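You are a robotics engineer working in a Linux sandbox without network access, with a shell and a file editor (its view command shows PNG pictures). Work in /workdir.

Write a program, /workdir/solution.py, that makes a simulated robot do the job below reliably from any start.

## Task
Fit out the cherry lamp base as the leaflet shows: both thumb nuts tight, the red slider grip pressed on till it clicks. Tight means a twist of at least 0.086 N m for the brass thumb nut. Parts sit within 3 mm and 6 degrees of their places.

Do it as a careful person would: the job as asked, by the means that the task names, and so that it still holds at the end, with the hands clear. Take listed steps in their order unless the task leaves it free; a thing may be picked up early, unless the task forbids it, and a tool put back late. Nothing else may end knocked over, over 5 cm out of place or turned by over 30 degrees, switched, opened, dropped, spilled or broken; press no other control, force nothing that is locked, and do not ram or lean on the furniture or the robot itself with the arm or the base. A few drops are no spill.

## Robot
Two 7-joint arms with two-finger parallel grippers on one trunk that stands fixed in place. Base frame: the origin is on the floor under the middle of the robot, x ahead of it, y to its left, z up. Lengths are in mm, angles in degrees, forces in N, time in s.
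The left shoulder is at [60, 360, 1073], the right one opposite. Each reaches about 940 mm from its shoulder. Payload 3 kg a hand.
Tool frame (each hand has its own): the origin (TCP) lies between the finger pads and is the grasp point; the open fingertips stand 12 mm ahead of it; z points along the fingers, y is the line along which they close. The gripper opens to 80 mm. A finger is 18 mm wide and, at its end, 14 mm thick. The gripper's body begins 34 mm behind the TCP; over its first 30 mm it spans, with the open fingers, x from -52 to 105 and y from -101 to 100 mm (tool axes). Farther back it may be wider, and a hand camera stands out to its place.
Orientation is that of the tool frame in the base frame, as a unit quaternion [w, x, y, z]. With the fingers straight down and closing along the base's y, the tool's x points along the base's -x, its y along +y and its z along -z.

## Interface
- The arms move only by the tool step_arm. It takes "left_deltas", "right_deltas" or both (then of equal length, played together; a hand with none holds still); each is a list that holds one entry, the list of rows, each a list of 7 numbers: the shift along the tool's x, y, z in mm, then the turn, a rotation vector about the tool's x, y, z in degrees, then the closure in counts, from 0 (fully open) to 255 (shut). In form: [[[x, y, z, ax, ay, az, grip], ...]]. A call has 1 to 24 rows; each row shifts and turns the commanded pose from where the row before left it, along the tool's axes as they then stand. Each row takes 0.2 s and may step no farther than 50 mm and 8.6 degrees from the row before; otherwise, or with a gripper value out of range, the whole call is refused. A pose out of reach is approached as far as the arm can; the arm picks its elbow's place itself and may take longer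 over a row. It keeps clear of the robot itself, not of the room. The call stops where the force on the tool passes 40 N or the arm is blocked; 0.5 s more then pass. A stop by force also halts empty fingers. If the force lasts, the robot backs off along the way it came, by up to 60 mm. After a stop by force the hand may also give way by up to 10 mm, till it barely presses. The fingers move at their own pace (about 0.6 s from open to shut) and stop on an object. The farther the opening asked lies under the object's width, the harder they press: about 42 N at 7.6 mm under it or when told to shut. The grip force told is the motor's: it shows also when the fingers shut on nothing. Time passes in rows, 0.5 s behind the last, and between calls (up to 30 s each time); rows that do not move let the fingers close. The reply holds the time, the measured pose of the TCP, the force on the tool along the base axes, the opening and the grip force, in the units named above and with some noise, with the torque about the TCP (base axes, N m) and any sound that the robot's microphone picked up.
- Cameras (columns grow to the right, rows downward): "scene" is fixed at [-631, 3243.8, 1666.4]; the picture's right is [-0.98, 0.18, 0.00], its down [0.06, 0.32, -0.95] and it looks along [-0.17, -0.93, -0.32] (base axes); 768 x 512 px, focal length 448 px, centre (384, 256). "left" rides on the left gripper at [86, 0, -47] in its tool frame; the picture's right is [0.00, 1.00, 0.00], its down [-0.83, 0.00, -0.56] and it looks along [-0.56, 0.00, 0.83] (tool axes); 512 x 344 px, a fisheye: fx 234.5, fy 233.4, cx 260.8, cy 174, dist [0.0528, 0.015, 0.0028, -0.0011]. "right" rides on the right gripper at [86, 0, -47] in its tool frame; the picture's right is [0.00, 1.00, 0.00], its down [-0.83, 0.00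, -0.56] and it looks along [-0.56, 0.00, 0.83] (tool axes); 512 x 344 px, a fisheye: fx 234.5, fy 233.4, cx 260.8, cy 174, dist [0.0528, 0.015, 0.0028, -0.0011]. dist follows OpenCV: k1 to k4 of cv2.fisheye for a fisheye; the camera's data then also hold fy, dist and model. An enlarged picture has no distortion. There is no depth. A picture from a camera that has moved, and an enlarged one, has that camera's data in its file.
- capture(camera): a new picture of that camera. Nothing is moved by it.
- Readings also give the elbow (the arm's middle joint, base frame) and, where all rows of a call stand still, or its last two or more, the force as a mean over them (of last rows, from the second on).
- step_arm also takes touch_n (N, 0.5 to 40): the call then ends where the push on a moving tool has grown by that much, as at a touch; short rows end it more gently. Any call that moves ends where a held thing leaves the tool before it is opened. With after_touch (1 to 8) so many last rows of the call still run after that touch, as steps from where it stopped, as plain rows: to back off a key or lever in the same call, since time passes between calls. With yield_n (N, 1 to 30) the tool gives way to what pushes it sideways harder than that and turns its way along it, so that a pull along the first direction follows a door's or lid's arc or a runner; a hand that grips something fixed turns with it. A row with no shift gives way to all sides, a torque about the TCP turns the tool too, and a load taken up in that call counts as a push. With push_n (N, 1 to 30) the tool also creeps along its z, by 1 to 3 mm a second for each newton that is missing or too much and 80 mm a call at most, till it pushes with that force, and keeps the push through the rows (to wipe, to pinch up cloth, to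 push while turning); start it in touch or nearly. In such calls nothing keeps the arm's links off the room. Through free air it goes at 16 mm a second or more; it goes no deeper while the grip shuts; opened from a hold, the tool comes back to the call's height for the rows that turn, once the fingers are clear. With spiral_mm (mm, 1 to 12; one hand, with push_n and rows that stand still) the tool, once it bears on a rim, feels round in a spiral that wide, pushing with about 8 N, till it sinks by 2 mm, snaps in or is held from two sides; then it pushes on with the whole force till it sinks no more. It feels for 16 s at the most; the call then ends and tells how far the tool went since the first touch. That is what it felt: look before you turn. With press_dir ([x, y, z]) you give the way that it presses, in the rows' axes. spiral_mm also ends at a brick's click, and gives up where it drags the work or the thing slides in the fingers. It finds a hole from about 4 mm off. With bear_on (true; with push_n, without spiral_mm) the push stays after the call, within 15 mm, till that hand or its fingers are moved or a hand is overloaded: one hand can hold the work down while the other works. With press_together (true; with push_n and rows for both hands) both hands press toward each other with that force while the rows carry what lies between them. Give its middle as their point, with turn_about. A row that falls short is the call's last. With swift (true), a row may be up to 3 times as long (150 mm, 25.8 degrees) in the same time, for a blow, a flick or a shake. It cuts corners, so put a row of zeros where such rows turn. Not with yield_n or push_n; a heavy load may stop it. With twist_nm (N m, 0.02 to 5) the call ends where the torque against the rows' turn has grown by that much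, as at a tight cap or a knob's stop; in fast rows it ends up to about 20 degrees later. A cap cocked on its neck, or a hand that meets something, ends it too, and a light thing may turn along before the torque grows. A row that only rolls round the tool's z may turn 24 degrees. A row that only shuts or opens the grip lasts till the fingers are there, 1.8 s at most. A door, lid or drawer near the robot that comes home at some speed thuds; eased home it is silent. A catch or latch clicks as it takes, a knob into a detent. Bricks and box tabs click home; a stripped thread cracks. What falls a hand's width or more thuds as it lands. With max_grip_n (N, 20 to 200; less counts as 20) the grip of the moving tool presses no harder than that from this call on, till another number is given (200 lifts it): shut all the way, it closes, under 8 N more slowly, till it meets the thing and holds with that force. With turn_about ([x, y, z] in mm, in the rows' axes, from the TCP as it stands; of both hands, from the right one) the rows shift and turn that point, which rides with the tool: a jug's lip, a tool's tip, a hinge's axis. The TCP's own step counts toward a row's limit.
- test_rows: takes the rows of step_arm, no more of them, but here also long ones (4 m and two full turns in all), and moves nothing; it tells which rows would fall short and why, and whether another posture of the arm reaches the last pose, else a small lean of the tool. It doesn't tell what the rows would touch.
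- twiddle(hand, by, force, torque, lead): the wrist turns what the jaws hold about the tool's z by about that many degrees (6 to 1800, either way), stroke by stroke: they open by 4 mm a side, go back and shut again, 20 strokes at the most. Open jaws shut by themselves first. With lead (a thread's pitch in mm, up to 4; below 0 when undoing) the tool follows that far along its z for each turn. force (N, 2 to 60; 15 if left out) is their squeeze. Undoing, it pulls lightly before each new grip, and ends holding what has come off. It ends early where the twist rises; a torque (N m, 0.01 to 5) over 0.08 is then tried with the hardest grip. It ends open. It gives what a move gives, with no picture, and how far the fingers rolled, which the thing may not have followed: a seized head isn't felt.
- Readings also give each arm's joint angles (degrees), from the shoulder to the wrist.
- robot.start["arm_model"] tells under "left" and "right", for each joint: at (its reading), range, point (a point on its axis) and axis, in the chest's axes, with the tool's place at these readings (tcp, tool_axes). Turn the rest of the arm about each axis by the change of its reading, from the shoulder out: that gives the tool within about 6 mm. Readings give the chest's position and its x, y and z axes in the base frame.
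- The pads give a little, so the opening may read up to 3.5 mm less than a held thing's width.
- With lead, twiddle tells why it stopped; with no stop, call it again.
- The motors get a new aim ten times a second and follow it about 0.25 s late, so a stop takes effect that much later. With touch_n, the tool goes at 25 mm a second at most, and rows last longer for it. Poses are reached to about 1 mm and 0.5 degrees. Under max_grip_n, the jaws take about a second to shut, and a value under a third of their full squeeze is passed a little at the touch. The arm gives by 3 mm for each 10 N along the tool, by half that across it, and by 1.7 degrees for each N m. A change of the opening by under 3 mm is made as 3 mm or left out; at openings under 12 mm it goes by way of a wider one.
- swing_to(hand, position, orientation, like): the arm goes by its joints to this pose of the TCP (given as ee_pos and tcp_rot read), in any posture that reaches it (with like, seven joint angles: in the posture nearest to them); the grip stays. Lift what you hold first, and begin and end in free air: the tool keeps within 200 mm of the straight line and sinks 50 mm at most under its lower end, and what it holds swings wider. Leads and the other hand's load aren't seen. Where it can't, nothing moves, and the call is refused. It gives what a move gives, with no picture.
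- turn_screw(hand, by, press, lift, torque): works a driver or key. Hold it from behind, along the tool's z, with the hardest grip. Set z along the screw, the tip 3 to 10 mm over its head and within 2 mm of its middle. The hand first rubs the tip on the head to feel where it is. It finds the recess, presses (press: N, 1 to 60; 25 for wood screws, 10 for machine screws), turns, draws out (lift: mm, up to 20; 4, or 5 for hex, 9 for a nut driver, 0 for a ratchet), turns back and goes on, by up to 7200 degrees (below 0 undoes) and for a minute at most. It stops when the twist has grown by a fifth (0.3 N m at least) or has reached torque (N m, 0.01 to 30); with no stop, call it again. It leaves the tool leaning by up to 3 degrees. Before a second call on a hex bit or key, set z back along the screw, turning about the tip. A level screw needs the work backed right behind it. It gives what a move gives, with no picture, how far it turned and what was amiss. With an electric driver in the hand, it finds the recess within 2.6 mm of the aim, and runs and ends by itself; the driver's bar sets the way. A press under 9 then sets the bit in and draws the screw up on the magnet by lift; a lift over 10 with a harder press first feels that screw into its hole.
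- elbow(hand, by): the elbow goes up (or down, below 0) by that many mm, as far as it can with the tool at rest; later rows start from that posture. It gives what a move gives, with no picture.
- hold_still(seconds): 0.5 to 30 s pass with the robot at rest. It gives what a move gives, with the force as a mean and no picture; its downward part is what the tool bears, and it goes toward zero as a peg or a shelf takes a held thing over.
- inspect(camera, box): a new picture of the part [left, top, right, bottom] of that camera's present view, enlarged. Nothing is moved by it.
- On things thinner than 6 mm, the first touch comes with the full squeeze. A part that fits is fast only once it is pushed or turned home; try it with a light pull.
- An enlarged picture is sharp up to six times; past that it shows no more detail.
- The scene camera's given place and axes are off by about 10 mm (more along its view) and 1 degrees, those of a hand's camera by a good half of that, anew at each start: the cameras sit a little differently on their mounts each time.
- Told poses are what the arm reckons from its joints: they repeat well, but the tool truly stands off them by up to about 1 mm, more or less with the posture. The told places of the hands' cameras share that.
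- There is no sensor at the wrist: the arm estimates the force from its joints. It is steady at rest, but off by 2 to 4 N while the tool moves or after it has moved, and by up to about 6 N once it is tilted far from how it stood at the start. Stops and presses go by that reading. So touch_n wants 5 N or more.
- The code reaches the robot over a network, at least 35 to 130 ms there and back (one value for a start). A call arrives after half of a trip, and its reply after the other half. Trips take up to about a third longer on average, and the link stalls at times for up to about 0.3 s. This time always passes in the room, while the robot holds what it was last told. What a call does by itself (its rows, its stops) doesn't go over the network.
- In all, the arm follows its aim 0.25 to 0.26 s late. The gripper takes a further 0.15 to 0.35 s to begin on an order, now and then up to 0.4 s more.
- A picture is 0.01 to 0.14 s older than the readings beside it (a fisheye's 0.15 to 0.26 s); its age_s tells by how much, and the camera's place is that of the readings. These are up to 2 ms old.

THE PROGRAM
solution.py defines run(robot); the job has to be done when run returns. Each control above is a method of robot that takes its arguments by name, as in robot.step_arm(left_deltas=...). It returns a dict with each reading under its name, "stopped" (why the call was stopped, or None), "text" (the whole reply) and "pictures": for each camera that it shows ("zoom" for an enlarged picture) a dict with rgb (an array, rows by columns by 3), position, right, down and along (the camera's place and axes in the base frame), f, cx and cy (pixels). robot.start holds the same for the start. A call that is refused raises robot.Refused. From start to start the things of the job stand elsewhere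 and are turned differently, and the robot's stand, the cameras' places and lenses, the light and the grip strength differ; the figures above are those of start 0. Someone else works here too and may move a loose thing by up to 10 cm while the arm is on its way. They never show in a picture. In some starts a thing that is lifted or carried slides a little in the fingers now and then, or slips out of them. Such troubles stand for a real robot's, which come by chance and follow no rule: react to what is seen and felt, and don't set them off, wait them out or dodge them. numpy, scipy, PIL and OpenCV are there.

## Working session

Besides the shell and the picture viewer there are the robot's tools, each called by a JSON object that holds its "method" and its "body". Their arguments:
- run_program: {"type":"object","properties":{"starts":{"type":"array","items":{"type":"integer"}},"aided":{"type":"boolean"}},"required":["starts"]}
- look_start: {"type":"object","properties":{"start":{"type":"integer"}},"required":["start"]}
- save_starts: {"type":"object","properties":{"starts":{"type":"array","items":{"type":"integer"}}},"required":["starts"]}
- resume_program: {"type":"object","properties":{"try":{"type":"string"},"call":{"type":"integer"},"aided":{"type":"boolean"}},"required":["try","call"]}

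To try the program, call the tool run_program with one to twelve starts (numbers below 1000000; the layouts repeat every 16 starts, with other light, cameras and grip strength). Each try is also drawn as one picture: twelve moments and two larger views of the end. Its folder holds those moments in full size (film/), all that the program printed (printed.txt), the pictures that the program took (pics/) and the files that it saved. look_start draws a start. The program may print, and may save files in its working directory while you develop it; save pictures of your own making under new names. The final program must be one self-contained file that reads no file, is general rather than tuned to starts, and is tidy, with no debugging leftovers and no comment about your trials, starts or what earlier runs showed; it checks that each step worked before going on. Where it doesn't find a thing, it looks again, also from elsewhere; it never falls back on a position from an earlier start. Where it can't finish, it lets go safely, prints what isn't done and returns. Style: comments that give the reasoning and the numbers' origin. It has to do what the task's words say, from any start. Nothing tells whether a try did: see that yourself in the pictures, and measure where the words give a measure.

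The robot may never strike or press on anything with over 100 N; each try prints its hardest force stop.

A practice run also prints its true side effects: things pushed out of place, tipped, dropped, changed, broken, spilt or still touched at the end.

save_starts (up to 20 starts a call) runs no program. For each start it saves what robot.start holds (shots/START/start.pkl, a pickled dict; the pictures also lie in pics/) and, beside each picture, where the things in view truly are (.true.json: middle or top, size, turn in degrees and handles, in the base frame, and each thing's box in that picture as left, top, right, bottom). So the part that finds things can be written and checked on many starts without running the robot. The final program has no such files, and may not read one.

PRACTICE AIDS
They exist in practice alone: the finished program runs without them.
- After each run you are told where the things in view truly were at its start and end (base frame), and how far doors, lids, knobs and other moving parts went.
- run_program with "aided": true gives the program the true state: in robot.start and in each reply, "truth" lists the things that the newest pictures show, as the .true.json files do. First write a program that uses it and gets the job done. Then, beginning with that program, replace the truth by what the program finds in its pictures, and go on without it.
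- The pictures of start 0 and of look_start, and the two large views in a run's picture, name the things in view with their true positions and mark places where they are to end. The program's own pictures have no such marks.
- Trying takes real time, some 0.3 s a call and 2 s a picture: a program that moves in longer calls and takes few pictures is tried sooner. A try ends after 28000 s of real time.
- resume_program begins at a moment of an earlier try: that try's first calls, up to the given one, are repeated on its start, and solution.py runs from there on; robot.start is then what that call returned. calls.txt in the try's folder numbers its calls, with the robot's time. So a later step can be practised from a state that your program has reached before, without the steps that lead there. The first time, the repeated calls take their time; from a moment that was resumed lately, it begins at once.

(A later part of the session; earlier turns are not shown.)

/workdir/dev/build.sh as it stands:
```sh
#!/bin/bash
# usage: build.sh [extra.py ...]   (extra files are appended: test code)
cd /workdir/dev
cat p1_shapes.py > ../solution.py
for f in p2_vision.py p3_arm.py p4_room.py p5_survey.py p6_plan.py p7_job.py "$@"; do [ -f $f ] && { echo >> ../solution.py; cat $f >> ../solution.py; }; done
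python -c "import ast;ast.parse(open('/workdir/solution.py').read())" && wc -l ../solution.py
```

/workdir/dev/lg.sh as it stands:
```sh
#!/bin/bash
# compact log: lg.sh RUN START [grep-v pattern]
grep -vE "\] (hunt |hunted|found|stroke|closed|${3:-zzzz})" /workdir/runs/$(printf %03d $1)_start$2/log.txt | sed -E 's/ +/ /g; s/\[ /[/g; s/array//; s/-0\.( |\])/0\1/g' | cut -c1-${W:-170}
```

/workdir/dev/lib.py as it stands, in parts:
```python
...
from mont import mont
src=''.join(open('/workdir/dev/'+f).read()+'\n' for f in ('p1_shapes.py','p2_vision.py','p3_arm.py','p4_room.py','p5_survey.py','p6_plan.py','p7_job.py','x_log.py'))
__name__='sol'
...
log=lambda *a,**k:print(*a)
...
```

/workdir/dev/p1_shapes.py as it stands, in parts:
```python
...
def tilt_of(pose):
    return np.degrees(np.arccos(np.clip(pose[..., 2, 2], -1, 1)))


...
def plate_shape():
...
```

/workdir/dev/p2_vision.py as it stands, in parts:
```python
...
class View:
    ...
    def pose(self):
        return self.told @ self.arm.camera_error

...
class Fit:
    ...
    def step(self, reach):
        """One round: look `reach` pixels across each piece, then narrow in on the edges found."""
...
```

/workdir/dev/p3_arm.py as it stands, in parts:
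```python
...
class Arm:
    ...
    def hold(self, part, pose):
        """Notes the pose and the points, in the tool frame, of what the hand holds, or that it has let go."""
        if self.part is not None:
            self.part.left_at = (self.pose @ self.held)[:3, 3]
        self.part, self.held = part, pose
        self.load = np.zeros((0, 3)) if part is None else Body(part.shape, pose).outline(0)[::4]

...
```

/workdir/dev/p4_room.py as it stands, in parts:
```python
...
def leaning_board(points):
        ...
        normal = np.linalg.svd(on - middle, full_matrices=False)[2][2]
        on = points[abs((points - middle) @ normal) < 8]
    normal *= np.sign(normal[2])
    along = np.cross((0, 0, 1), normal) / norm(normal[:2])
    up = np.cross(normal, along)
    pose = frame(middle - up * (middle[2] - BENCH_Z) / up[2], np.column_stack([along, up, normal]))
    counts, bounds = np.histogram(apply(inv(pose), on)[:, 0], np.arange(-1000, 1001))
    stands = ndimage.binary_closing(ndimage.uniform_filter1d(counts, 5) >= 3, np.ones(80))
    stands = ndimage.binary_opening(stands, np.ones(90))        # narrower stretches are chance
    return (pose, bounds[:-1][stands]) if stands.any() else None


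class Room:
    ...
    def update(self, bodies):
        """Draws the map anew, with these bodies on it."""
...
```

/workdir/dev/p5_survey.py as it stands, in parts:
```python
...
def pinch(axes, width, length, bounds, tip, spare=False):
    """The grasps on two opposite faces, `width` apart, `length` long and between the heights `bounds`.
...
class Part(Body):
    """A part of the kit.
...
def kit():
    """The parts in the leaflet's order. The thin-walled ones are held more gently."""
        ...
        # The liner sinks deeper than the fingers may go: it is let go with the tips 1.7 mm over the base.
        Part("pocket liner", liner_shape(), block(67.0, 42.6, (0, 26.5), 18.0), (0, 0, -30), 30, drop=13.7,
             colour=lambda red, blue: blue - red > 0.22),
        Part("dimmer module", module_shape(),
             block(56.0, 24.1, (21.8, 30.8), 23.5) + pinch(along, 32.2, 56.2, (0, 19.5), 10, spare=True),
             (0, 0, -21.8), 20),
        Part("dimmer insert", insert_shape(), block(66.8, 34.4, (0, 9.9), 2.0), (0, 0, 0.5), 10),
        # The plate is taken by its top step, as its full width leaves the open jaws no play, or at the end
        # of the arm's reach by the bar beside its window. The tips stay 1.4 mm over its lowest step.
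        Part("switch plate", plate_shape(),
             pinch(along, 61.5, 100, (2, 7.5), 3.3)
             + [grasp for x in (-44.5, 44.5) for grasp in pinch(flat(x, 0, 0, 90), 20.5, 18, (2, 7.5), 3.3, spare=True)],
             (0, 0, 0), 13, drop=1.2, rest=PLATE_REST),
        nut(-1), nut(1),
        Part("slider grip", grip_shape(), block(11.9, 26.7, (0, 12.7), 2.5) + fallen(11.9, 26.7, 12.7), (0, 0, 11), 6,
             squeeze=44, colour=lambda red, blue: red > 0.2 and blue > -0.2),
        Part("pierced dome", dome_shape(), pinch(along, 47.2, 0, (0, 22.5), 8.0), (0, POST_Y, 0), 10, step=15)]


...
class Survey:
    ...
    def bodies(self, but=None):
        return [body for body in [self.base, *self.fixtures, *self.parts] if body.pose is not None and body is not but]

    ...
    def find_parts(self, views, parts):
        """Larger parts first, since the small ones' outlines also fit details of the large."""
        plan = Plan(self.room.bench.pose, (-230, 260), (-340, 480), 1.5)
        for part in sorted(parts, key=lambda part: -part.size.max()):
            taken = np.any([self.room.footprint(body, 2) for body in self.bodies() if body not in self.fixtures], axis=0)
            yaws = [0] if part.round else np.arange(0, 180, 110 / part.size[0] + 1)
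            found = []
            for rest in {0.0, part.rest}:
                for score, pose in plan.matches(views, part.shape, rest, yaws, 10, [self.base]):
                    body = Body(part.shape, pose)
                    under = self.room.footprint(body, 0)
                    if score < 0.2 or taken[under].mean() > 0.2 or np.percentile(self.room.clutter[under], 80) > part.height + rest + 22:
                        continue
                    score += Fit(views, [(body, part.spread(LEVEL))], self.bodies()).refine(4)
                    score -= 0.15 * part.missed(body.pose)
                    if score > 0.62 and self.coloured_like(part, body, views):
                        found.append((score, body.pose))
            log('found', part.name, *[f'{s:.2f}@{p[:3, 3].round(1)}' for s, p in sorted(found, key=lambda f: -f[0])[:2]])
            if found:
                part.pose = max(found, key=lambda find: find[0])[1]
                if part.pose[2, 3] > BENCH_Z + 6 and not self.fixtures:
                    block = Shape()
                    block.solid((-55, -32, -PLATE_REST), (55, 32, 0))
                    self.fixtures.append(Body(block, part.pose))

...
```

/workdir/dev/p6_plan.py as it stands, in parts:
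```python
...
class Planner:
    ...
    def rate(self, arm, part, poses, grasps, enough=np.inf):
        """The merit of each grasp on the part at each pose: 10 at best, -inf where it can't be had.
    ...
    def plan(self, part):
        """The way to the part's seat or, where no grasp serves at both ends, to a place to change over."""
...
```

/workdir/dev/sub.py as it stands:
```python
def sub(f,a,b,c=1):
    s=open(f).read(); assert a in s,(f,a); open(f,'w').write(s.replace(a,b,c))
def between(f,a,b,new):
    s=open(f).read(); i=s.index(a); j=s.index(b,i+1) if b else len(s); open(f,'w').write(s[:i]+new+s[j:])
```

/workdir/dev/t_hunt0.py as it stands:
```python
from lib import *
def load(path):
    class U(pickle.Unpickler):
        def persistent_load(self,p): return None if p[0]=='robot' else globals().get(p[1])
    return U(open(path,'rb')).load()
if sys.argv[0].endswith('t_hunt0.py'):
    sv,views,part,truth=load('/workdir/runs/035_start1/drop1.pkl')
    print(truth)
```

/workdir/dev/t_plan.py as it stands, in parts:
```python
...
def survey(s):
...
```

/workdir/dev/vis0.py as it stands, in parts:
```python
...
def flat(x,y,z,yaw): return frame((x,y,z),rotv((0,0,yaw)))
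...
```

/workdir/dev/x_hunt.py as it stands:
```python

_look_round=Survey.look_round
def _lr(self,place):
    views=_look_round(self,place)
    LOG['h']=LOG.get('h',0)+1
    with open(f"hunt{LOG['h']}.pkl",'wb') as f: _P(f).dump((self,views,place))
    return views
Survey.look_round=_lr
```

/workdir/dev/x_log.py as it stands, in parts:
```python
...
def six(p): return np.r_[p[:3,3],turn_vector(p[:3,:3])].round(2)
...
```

View /workdir/dev/v.png

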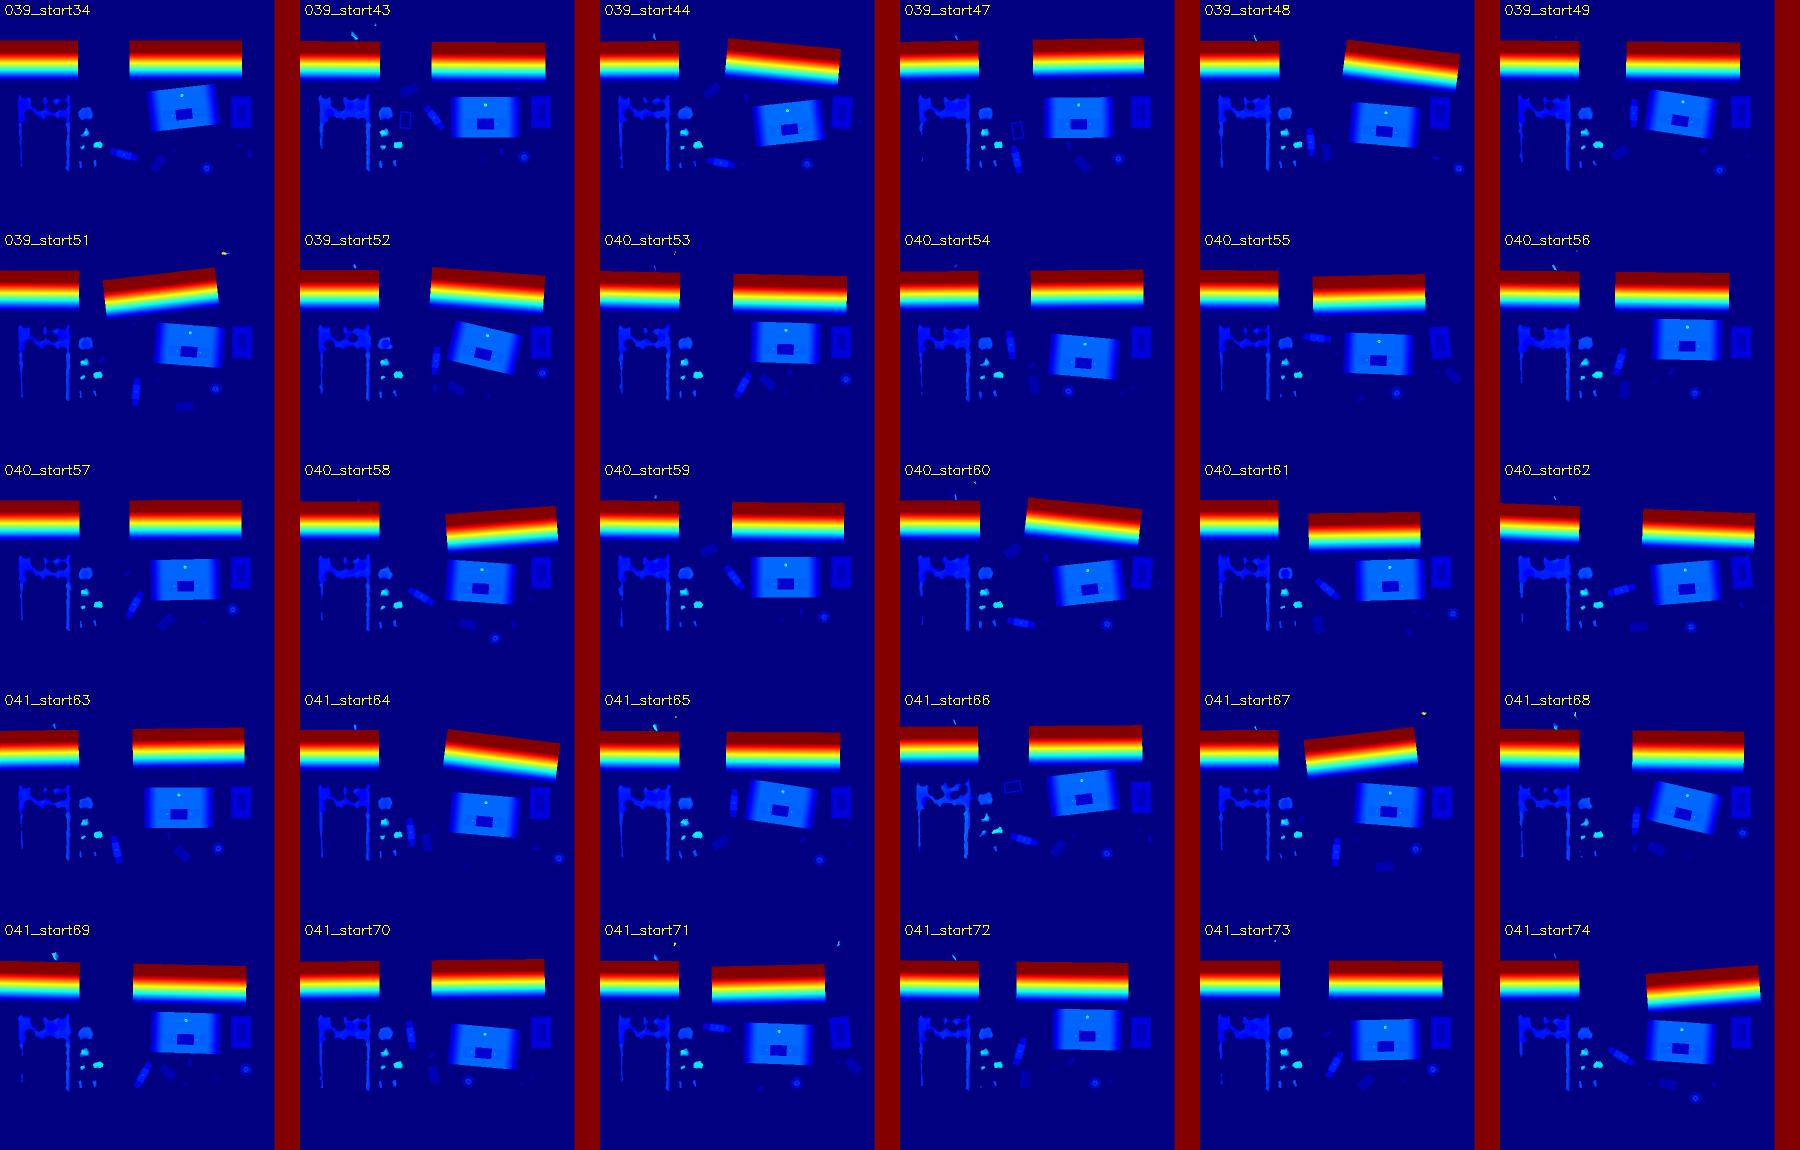

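```bash
cd /workdir/dev && python - <<'EOF'
from sub import *
sub('p4_room.py',"np.ones(90))        # narrower","np.ones(160))       # narrower")
sub('p5_survey.py','''                    if score < 0.2 or taken[under].mean() > 0.2 or np.percentile(self.room.clutter[under], 80) > part.height + rest + 22:
''','''                    height = np.percentile(np.maximum(self.room.clutter, self.room.boards)[under], 80)
                    if score < 0.2 or taken[under].mean() > 0.2 or height > part.height + rest + 22:
''')
EOF
cat > t17.py <<'EOF'
from t_hunt0 import *
def job_at(d,name):
    for l in open(d+'/log.txt'):
        if 'checkpoint '+name in l:
            job=load(f"{d}/state_c{l.split(']')[0].split(' c')[1]}.pkl")
            for old,new in zip(job.parts,kit()):
                keep={k:getattr(old,k) for k in ('pose','done','misses','left_at') if hasattr(old,k)}
                old.__dict__.update(new.__dict__); old.__dict__.update(keep)
            return job
if sys.argv[0].endswith('t17.py'):
  for d in sys.argv[1:]:
    job=job_at(d,'dimmer insert')
    if job is None: continue
    print(d.split('/')[-1]); p=job.parts[3]
    print('  was',*[l.split(']',1)[1].strip()[:150] for l in open(d+'/log.txt') if 'plan switch' in l][:1])
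    if job.planner.plan(p) is None: print('NONE')
EOF
python t17.py ../runs/040_* ../runs/041_* | cut -c1-170
```

```text
040_start53
  was plan switch plate right merit 10.9 w 61.5 cost 0.0 at [ 0.  0. 15.] leans 0 0 yaws 0 88 clear [12.  3.] elbow [0. 0.] to seat
plan switch plate right merit 12.7 w 61.5 cost 0.0 at [ 0.  0. 15.] leans 0 0 yaws 0 88 clear [12.  5.] elbow [0. 0.] to seat
040_start54
  was plan switch plate right merit 10.9 w 61.5 cost 0.0 at [ 0.  0. 15.] leans 0 0 yaws 0 85 clear [12.  3.] elbow [0. 0.] to seat
plan switch plate right merit 12.7 w 61.5 cost 0.0 at [ 0.  0. 15.] leans 0 0 yaws 0 85 clear [12.  5.] elbow [0. 0.] to seat
040_start55
  was plan switch plate right merit 10.9 w 61.5 cost 0.0 at [ 0.  0. 15.] leans 0 0 yaws 6 88 clear [12.  3.] elbow [0. 0.] to seat
plan switch plate right merit 12.7 w 61.5 cost 0.0 at [ 0.  0. 15.] leans 0 0 yaws 6 88 clear [12.  5.] elbow [0. 0.] to seat
040_start56
  was plan switch plate right merit 10.9 w 61.5 cost 0.0 at [ 0.  0. 15.] leans 0 0 yaws 0 89 clear [12.  3.] elbow [0. 0.] to seat
plan switch plate right merit 12.7 w 61.5 cost 0.0 at [ 0.  0. 15.] leans 0 0 yaws 0 89 clear [12.  5.] elbow [0. 0.] to seat
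040_start57
  was plan switch plate right merit 10.9 w 61.5 cost 0.0 at [ 0.  0. 15.] leans 0 0 yaws -1 -89 clear [12.  3.] elbow [0. 0.] to seat
plan switch plate right merit 12.7 w 61.5 cost 0.0 at [ 0.  0. 15.] leans 0 0 yaws -1 -89 clear [12.  5.] elbow [0. 0.] to seat
040_start58
  was plan switch plate right merit 10.9 w 61.5 cost 0.0 at [ 0.  0. 15.] leans 0 0 yaws 0 86 clear [12.  3.] elbow [0. 0.] to seat
plan switch plate right merit 12.7 w 61.5 cost 0.0 at [ 0.  0. 15.] leans 0 0 yaws 0 86 clear [12.  5.] elbow [0. 0.] to seat
040_start59
  was plan switch plate right merit 10.9 w 61.5 cost 0.0 at [ 0.  0. 15.] leans 0 0 yaws 0 -90 clear [12.  3.] elbow [0. 0.] to seat
plan switch plate right merit 12.7 w 61.5 cost 0.0 at [ 0.  0. 15.] leans 0 0 yaws 0 -90 clear [12.  5.] elbow [0. 0.] to seat
040_start60
  was plan switch plate right merit 10.9 w 61.5 cost 0.0 at [ 0.  0. 15.] leans 0 0 yaws -4 -84 clear [12.  3.] elbow [0. 0.] to seat
plan switch plate right merit 12.7 w 61.5 cost 0.0 at [ 0.  0. 15.] leans 0 0 yaws -4 -84 clear [12.  5.] elbow [0. 0.] to seat
040_start61
  was plan switch plate left merit 0.3 w 20.5 cost 3.0 at [-44.   4.  17.] leans 33 33 yaws 135 90 clear [ 8. 12.] elbow [-25.   0.] to (array([609., 215.])
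NONE
040_start62
  was plan switch plate right merit 10.9 w 61.5 cost 0.0 at [ 0.  0. 15.] leans 0 0 yaws 6 -85 clear [12.  3.] elbow [0. 0.] to seat
plan switch plate right merit 12.7 w 61.5 cost 0.0 at [ 0.  0. 15.] leans 0 0 yaws 6 -85 clear [12.  5.] elbow [0. 0.] to seat
041_start63
  was plan switch plate right merit 10.9 w 61.5 cost 0.0 at [ 0.  0. 15.] leans 0 0 yaws 0 -90 clear [12.  3.] elbow [0. 0.] to seat
plan switch plate right merit 12.7 w 61.5 cost 0.0 at [ 0.  0. 15.] leans 0 0 yaws 0 -90 clear [12.  5.] elbow [0. 0.] to seat
041_start64
  was plan switch plate right merit 10.9 w 61.5 cost 0.0 at [ 0.  0. 15.] leans 0 0 yaws -2 85 clear [12.  3.] elbow [0. 0.] to seat
plan switch plate right merit 12.7 w 61.5 cost 0.0 at [ 0.  0. 15.] leans 0 0 yaws -2 85 clear [12.  5.] elbow [0. 0.] to seat
041_start65
  was plan switch plate right merit 11.0 w 61.5 cost 0.0 at [ 0.  0. 15.] leans 0 0 yaws 0 81 clear [12.  3.] elbow [0. 0.] to seat
plan switch plate right merit 12.7 w 61.5 cost 0.0 at [ 0.  0. 15.] leans 0 0 yaws 0 81 clear [12.  5.] elbow [0. 0.] to seat
041_start67
  was plan switch plate right merit 10.9 w 61.5 cost 0.0 at [ 0.  0. 15.] leans 0 0 yaws 0 86 clear [12.  3.] elbow [0. 0.] to seat
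plan switch plate right merit 12.7 w 61.5 cost 0.0 at [ 0.  0. 15.] leans 0 0 yaws 0 86 clear [12.  5.] elbow [0. 0.] to seat
041_start68
  was plan switch plate right merit 11.0 w 61.5 cost 0.0 at [ 0.  0. 15.] leans 0 0 yaws 0 77 clear [12.  3.] elbow [0. 0.] to seat
plan switch plate right merit 12.8 w 61.5 cost 0.0 at [ 0.  0. 15.] leans 0 0 yaws 0 77 clear [12.  5.] elbow [0. 0.] to seat
041_start69
  was plan switch plate right merit 10.9 w 61.5 cost 0.0 at [ 0.  0. 15.] leans 0 0 yaws 0 88 clear [12.  3.] elbow [0. 0.] to seat
plan switch plate right merit 12.7 w 61.5 cost 0.0 at [ 0.  0. 15.] leans 0 0 yaws 0 88 clear [12.  5.] elbow [0. 0.] to seat
041_start70
  was plan switch plate right merit 10.9 w 61.5 cost 0.0 at [ 0.  0. 15.] leans 0 0 yaws 0 85 clear [12.  3.] elbow [0. 0.] to seat
plan switch plate right merit 12.7 w 61.5 cost 0.0 at [ 0.  0. 15.] leans 0 0 yaws 0 85 clear [12.  5.] elbow [0. 0.] to seat
041_start71
  was plan switch plate right merit 10.9 w 61.5 cost 0.0 at [ 0.  0. 15.] leans 0 0 yaws 6 88 clear [12.  3.] elbow [0. 0.] to seat
plan switch plate right merit 12.7 w 61.5 cost 0.0 at [ 0.  0. 15.] leans 0 0 yaws 6 88 clear [12.  5.] elbow [0. 0.] to seat
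041_start72
  was plan switch plate right merit 10.9 w 61.5 cost 0.0 at [ 0.  0. 15.] leans 0 0 yaws 0 89 clear [12.  3.] elbow [0. 0.] to seat
plan switch plate right merit 12.7 w 61.5 cost 0.0 at [ 0.  0. 15.] leans 0 0 yaws 0 89 clear [12.  5.] elbow [0. 0.] to seat
041_start73
  was plan switch plate right merit 10.9 w 61.5 cost 0.0 at [ 0.  0. 15.] leans 0 0 yaws -1 -89 clear [12.  3.] elbow [0. 0.] to seat
plan switch plate right merit 12.7 w 61.5 cost 0.0 at [ 0.  0. 15.] leans 0 0 yaws -1 -89 clear [12.  5.] elbow [0. 0.] to seat
041_start74
  was plan switch plate right merit 10.9 w 61.5 cost 0.0 at [ 0.  0. 15.] leans 0 0 yaws 0 86 clear [12.  3.] elbow [0. 0.] to seat
plan switch plate right merit 12.7 w 61.5 cost 0.0 at [ 0.  0. 15.] leans 0 0 yaws 0 86 clear [12.  5.] elbow [0. 0.] to seat
```

```bash
cd /workdir/dev && grep -n -A3 'Part("switch plate"' ../runs/041_start65/solution.py; ls -d ../runs/*start{13,29,45,61}; W=170 ./lg.sh 40 61 | sed -n '/checkpoint dimmer insert/,/checkpoint switch/p'
```

```text
1351:        Part("switch plate", plate_shape(),
1352-             pinch(along, 61.5, 100, (2, 7.5), 2.7)
1353-             + [grasp for x in (-44.5, 44.5) for grasp in pinch(flat(x, 0, 0, 90), 20.5, 18, (2, 7.5), 2.7, spare=True)],
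1354-             (0, 0, 0), 13, rest=PLATE_REST),
../runs/010_start13
../runs/013_start13
../runs/024_start29
../runs/038_start45
../runs/040_start61
[187 c169] checkpoint dimmer insert
[187 c169] plan switch plate left merit 0.3 w 20.5 cost 3.0 at [-44. 4. 17.] leans 33 33 yaws 135 90 clear [8. 12.] elbow [-25. 0.] to (([609., 215.]), 0)
[203 c174] sight switch plate 0.55 [-1.55 0.26 0.52 0.01 0 0.06] #19
[209 c179] down [0.5 -0.5 0.3] [-1.9, 0.3, 1.8] 0.4 -0.5 0.4
[211 c182] load switch plate 0.56 [0.32 -0.16 0.45 -0.12 -0.15 -0.09] 20.7 w -0.0 0.39 #20
[219 c188] load switch plate 0.58 [-0.03 0.02 0.22 0.14 0.23 0.07] 20.7 #21
[227 c195] down [-0.3 -0.4 1.2] [-1.6, 0.9, 3.4] -0.1 -0.2 0.2 -0.6 -0.3
[232 c198] plan switch plate left merit 10.9 w 61.5 cost 0.0 at [0. 0. 15.] leans 0 0 yaws 0 -43 clear [12. 3.] elbow [0. 0.] to seat
[238 c202] sight switch plate 0.54 [0.37 -0.75 0.75 0. -0.02 0.07] #22
[244 c207] down [0.3 -0.4 0.5] [-1.2, 1.2, 0.3] 0.5 -0.0 0.1
[246 c210] load switch plate 0.62 [0.14 0.01 0.55 0.02 -0.12 0.05] 61.5 w -0.0 0.17 #23
[253 c215] load switch plate 0.51 [-0.03 0.03 0.05 0.1 0.17 -0.01] 61.5 #24
[253 c216] base 0.61 [0.27 -0.17 0. 0. 0. 0.09] #25
[261 c224] down [0.8 -0.1 11. ] [-0.6, -0.6, 2.4] 0.1 0.2 -0.4 -0.3 0.1 0.5 2.0
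[263 c227] load switch plate 0.57 [0.12 0.02 -0.03 0.03 -0.06 -0.03] 61.5 #26
[270 c235] down [-0.2 0.1 10.1] [-2.6, -0.7, 4.9] 0.1 -0.5 -0.1 0.1 0.7 -0.0 1.2 2.6
[272 c238] load switch plate 0.56 [0.03 -0.01 0.04 0.04 0.2 0.01] 61.5 #27
[278 c246] down [0. -0.3 10.3] [-3.8, 0.1, 4.8] 0.0 0.4 -0.1 -0.3 0.0 0.1 1.4 2.8
[281 c249] load switch plate 0.58 [-0.02 0.01 0.04 -0.07 -0.02 0.01] 61.5 #28
[287 c257] down [0.2 -0.6 10.2] [-2.7, 0.8, 4.7] 0.5 -0.0 -0.2 -0.1 -0.2 0.1 1.3 2.7
[289 c260] load switch plate 0.57 [-0.06 0.01 0.11 -0.08 0.25 0.03] 61.5 #29
[295 c267] down [-0.2 0.1 10.7] [-2.9, -0.8, 2.0] -0.1 0.1 -0.0 -0.2 0.1 0.4 1.7
[297 c270] load switch plate 0.58 [0.1 0.02 -0.1 0.07 -0.12 -0.06] 61.5 #30
[302 c276] down [0.7 -0.2 13. ] [-1.6, -0.4, 5.9] -0.3 0.2 0.4 -0.1 1.0 2.5
[304 c279] load switch plate 0.59 [0.02 0.01 0.01 0.02 -0.06 0 ] 61.5 #31
[315 c292] down [0.7 -0.2 0.8] [1.9, -2.0, 0.6] 0.2 -0.0 -0.1 -0.2 0.8 -0.6 0.8 0.7 0.3 0.4 0.7 0.9
[320 c297] base 0.62 [-0.15 0.11 0.01 0. 0. -0.05] #32
[320 c298] check switch plate 0.58 [-1.25 0.14 0.3 -0.17 -0.26 0.04] True #33
[320 c298] checkpoint switch plate
```

```bash
cd /workdir/dev && cat > t18.py <<'EOF'
from t17 import *
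for d in sys.argv[1:]:
    job=job_at(d,'dimmer insert'); p=job.parts[3]; job.room.update(job.survey.bodies(p))
    print(d,six(p.pose),six(job.room.bench.pose),[a.chain.shoulder.round() for a in job.arms])
    for tip in (2.2,2.7,3.3):
        gs=pinch(np.eye(4),61.5,100,(2,7.5),tip)+[g for x in (-44.5,44.5) for g in pinch(flat(x,0,0,90),20.5,18,(2,7.5),tip,spare=True)]
        print(' tip',tip,'max lean',max(round(180-tilt_of(g.tool)) for g in gs if tilt_of(g.tool)>128))
        for a in job.arms:
            m=job.planner.rate(a,p,p.pose@p.turns,gs).max(0)
            print('   ',a.name,sorted({(g.width,int(round(180-tilt_of(g.tool))),round(float(x),1)) for g,x in zip(gs,m) if x>-np.inf}))
EOF
python t18.py ../runs/038_start45 ../runs/040_start61 | cut -c1-400
```

```text
../runs/038_start45 [ 921.21  197.46  752.15    0.     -0.   -134.97] [727.29 292.59 740.24  -0.     0.    44.98] [array([  60.,  360., 1073.]), array([  60., -360., 1073.])]
 tip 2.2 max lean 47
    left []
    right []
 tip 2.7 max lean 40
    left [(20.5, 33, 1.0), (20.5, 33, 1.3), (20.5, 33, 1.5), (20.5, 33, 2.1), (20.5, 40, -3.8), (20.5, 40, -1.7), (20.5, 40, -0.9), (20.5, 40, -0.5), (20.5, 40, -0.2)]
    right []
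 tip 3.3 max lean 8
    left []
    right []
../runs/040_start61 [ 924.38  198.25  752.61    0.01   -0.01 -134.97] [729.06 292.98 740.37  -0.    -0.    44.97] [array([  60.,  360., 1073.]), array([  60., -360., 1073.])]
 tip 2.2 max lean 47
    left []
    right []
 tip 2.7 max lean 40
    left [(20.5, 33, 1.0), (20.5, 33, 1.3), (20.5, 33, 1.5), (20.5, 33, 2.1), (20.5, 40, -3.8), (20.5, 40, -1.7), (20.5, 40, -0.9), (20.5, 40, -0.5), (20.5, 40, -0.2)]
    right []
 tip 3.3 max lean 8
    left []
    right []
```

View /workdir/runs/040_start61/film.png

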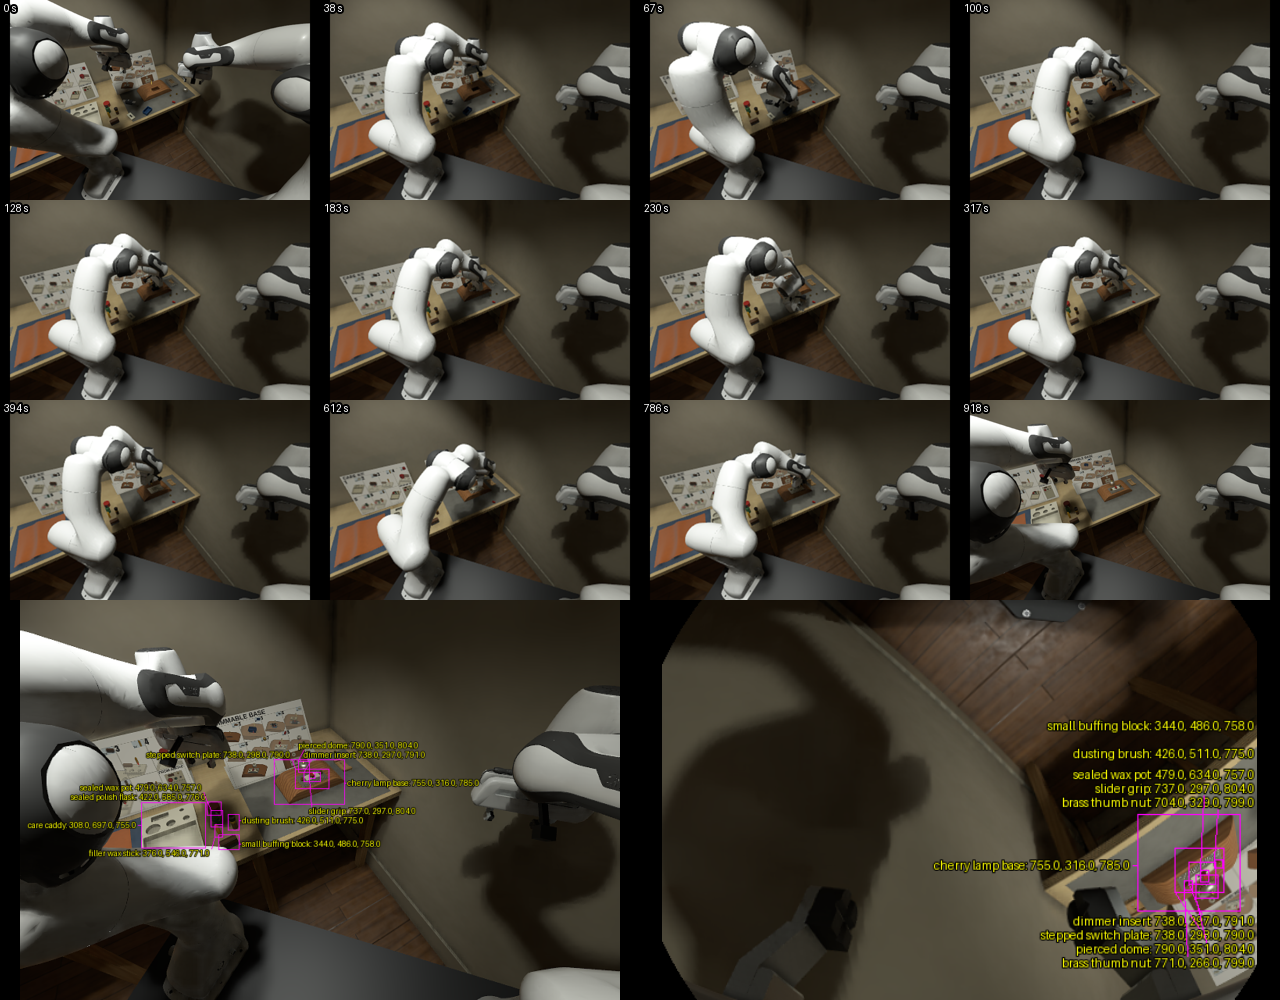

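```bash
cd /workdir/dev && python - <<'EOF'
from sub import *
between_src=open('p5_survey.py').read()
sub('p5_survey.py','''        # of the arm's reach by the bar beside its window. The tips stay 1.4 mm over its lowest step.
        Part("switch plate", plate_shape(),
             pinch(along, 61.5, 100, (2, 7.5), 3.3)
             + [grasp for x in (-44.5, 44.5) for grasp in pinch(flat(x, 0, 0, 90), 20.5, 18, (2, 7.5), 3.3, spare=True)],
''','''        # of the arm's reach by the bar beside its window. The tips stay 1.4 mm over its lowest step, or
        # 0.8 where a leaning hand would else get too little hold.
        Part("switch plate", plate_shape(),
             [grasp for tip in (3.3, 2.7) for grasp in pinch(along, 61.5, 100, (2, 7.5), tip)]
             + [grasp for x in (-44.5, 44.5) for grasp in pinch(flat(x, 0, 0, 90), 20.5, 18, (2, 7.5), 2.7, spare=True)],
''')
EOF
python t17.py ../runs/040_start61 ../runs/038_start45 ../runs/041_start6[345] | cut -c1-170; ./build.sh x_log.py x_hunt.py
```

```text
040_start61
  was plan switch plate left merit 0.3 w 20.5 cost 3.0 at [-44.   4.  17.] leans 33 33 yaws 135 90 clear [ 8. 12.] elbow [-25.   0.] to (array([609., 215.])
plan switch plate left merit 0.4 w 20.5 cost 3.0 at [-44.   4.  17.] leans 33 33 yaws 135 90 clear [ 8. 12.] elbow [-25.   0.] to (array([609., 215.]), 0)
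038_start45
  was plan switch plate left merit 0.2 w 20.5 cost 3.0 at [-44.   4.  17.] leans 33 33 yaws 135 90 clear [ 8. 12.] elbow [-25.   0.] to (array([600., 222.])
plan switch plate left merit 0.4 w 20.5 cost 3.0 at [-44.   4.  17.] leans 33 33 yaws 135 90 clear [ 8. 12.] elbow [-25.   0.] to (array([600., 222.]), 0)
041_start63
  was plan switch plate right merit 10.9 w 61.5 cost 0.0 at [ 0.  0. 15.] leans 0 0 yaws 0 -90 clear [12.  3.] elbow [0. 0.] to seat
plan switch plate right merit 12.7 w 61.5 cost 0.0 at [ 0.  0. 15.] leans 0 0 yaws 0 -90 clear [12.  5.] elbow [0. 0.] to seat
041_start64
  was plan switch plate right merit 10.9 w 61.5 cost 0.0 at [ 0.  0. 15.] leans 0 0 yaws -2 85 clear [12.  3.] elbow [0. 0.] to seat
plan switch plate right merit 12.7 w 61.5 cost 0.0 at [ 0.  0. 15.] leans 0 0 yaws -2 85 clear [12.  5.] elbow [0. 0.] to seat
041_start65
  was plan switch plate right merit 11.0 w 61.5 cost 0.0 at [ 0.  0. 15.] leans 0 0 yaws 0 81 clear [12.  3.] elbow [0. 0.] to seat
plan switch plate right merit 12.7 w 61.5 cost 0.0 at [ 0.  0. 15.] leans 0 0 yaws 0 81 clear [12.  5.] elbow [0. 0.] to seat
2306 ../solution.py
```

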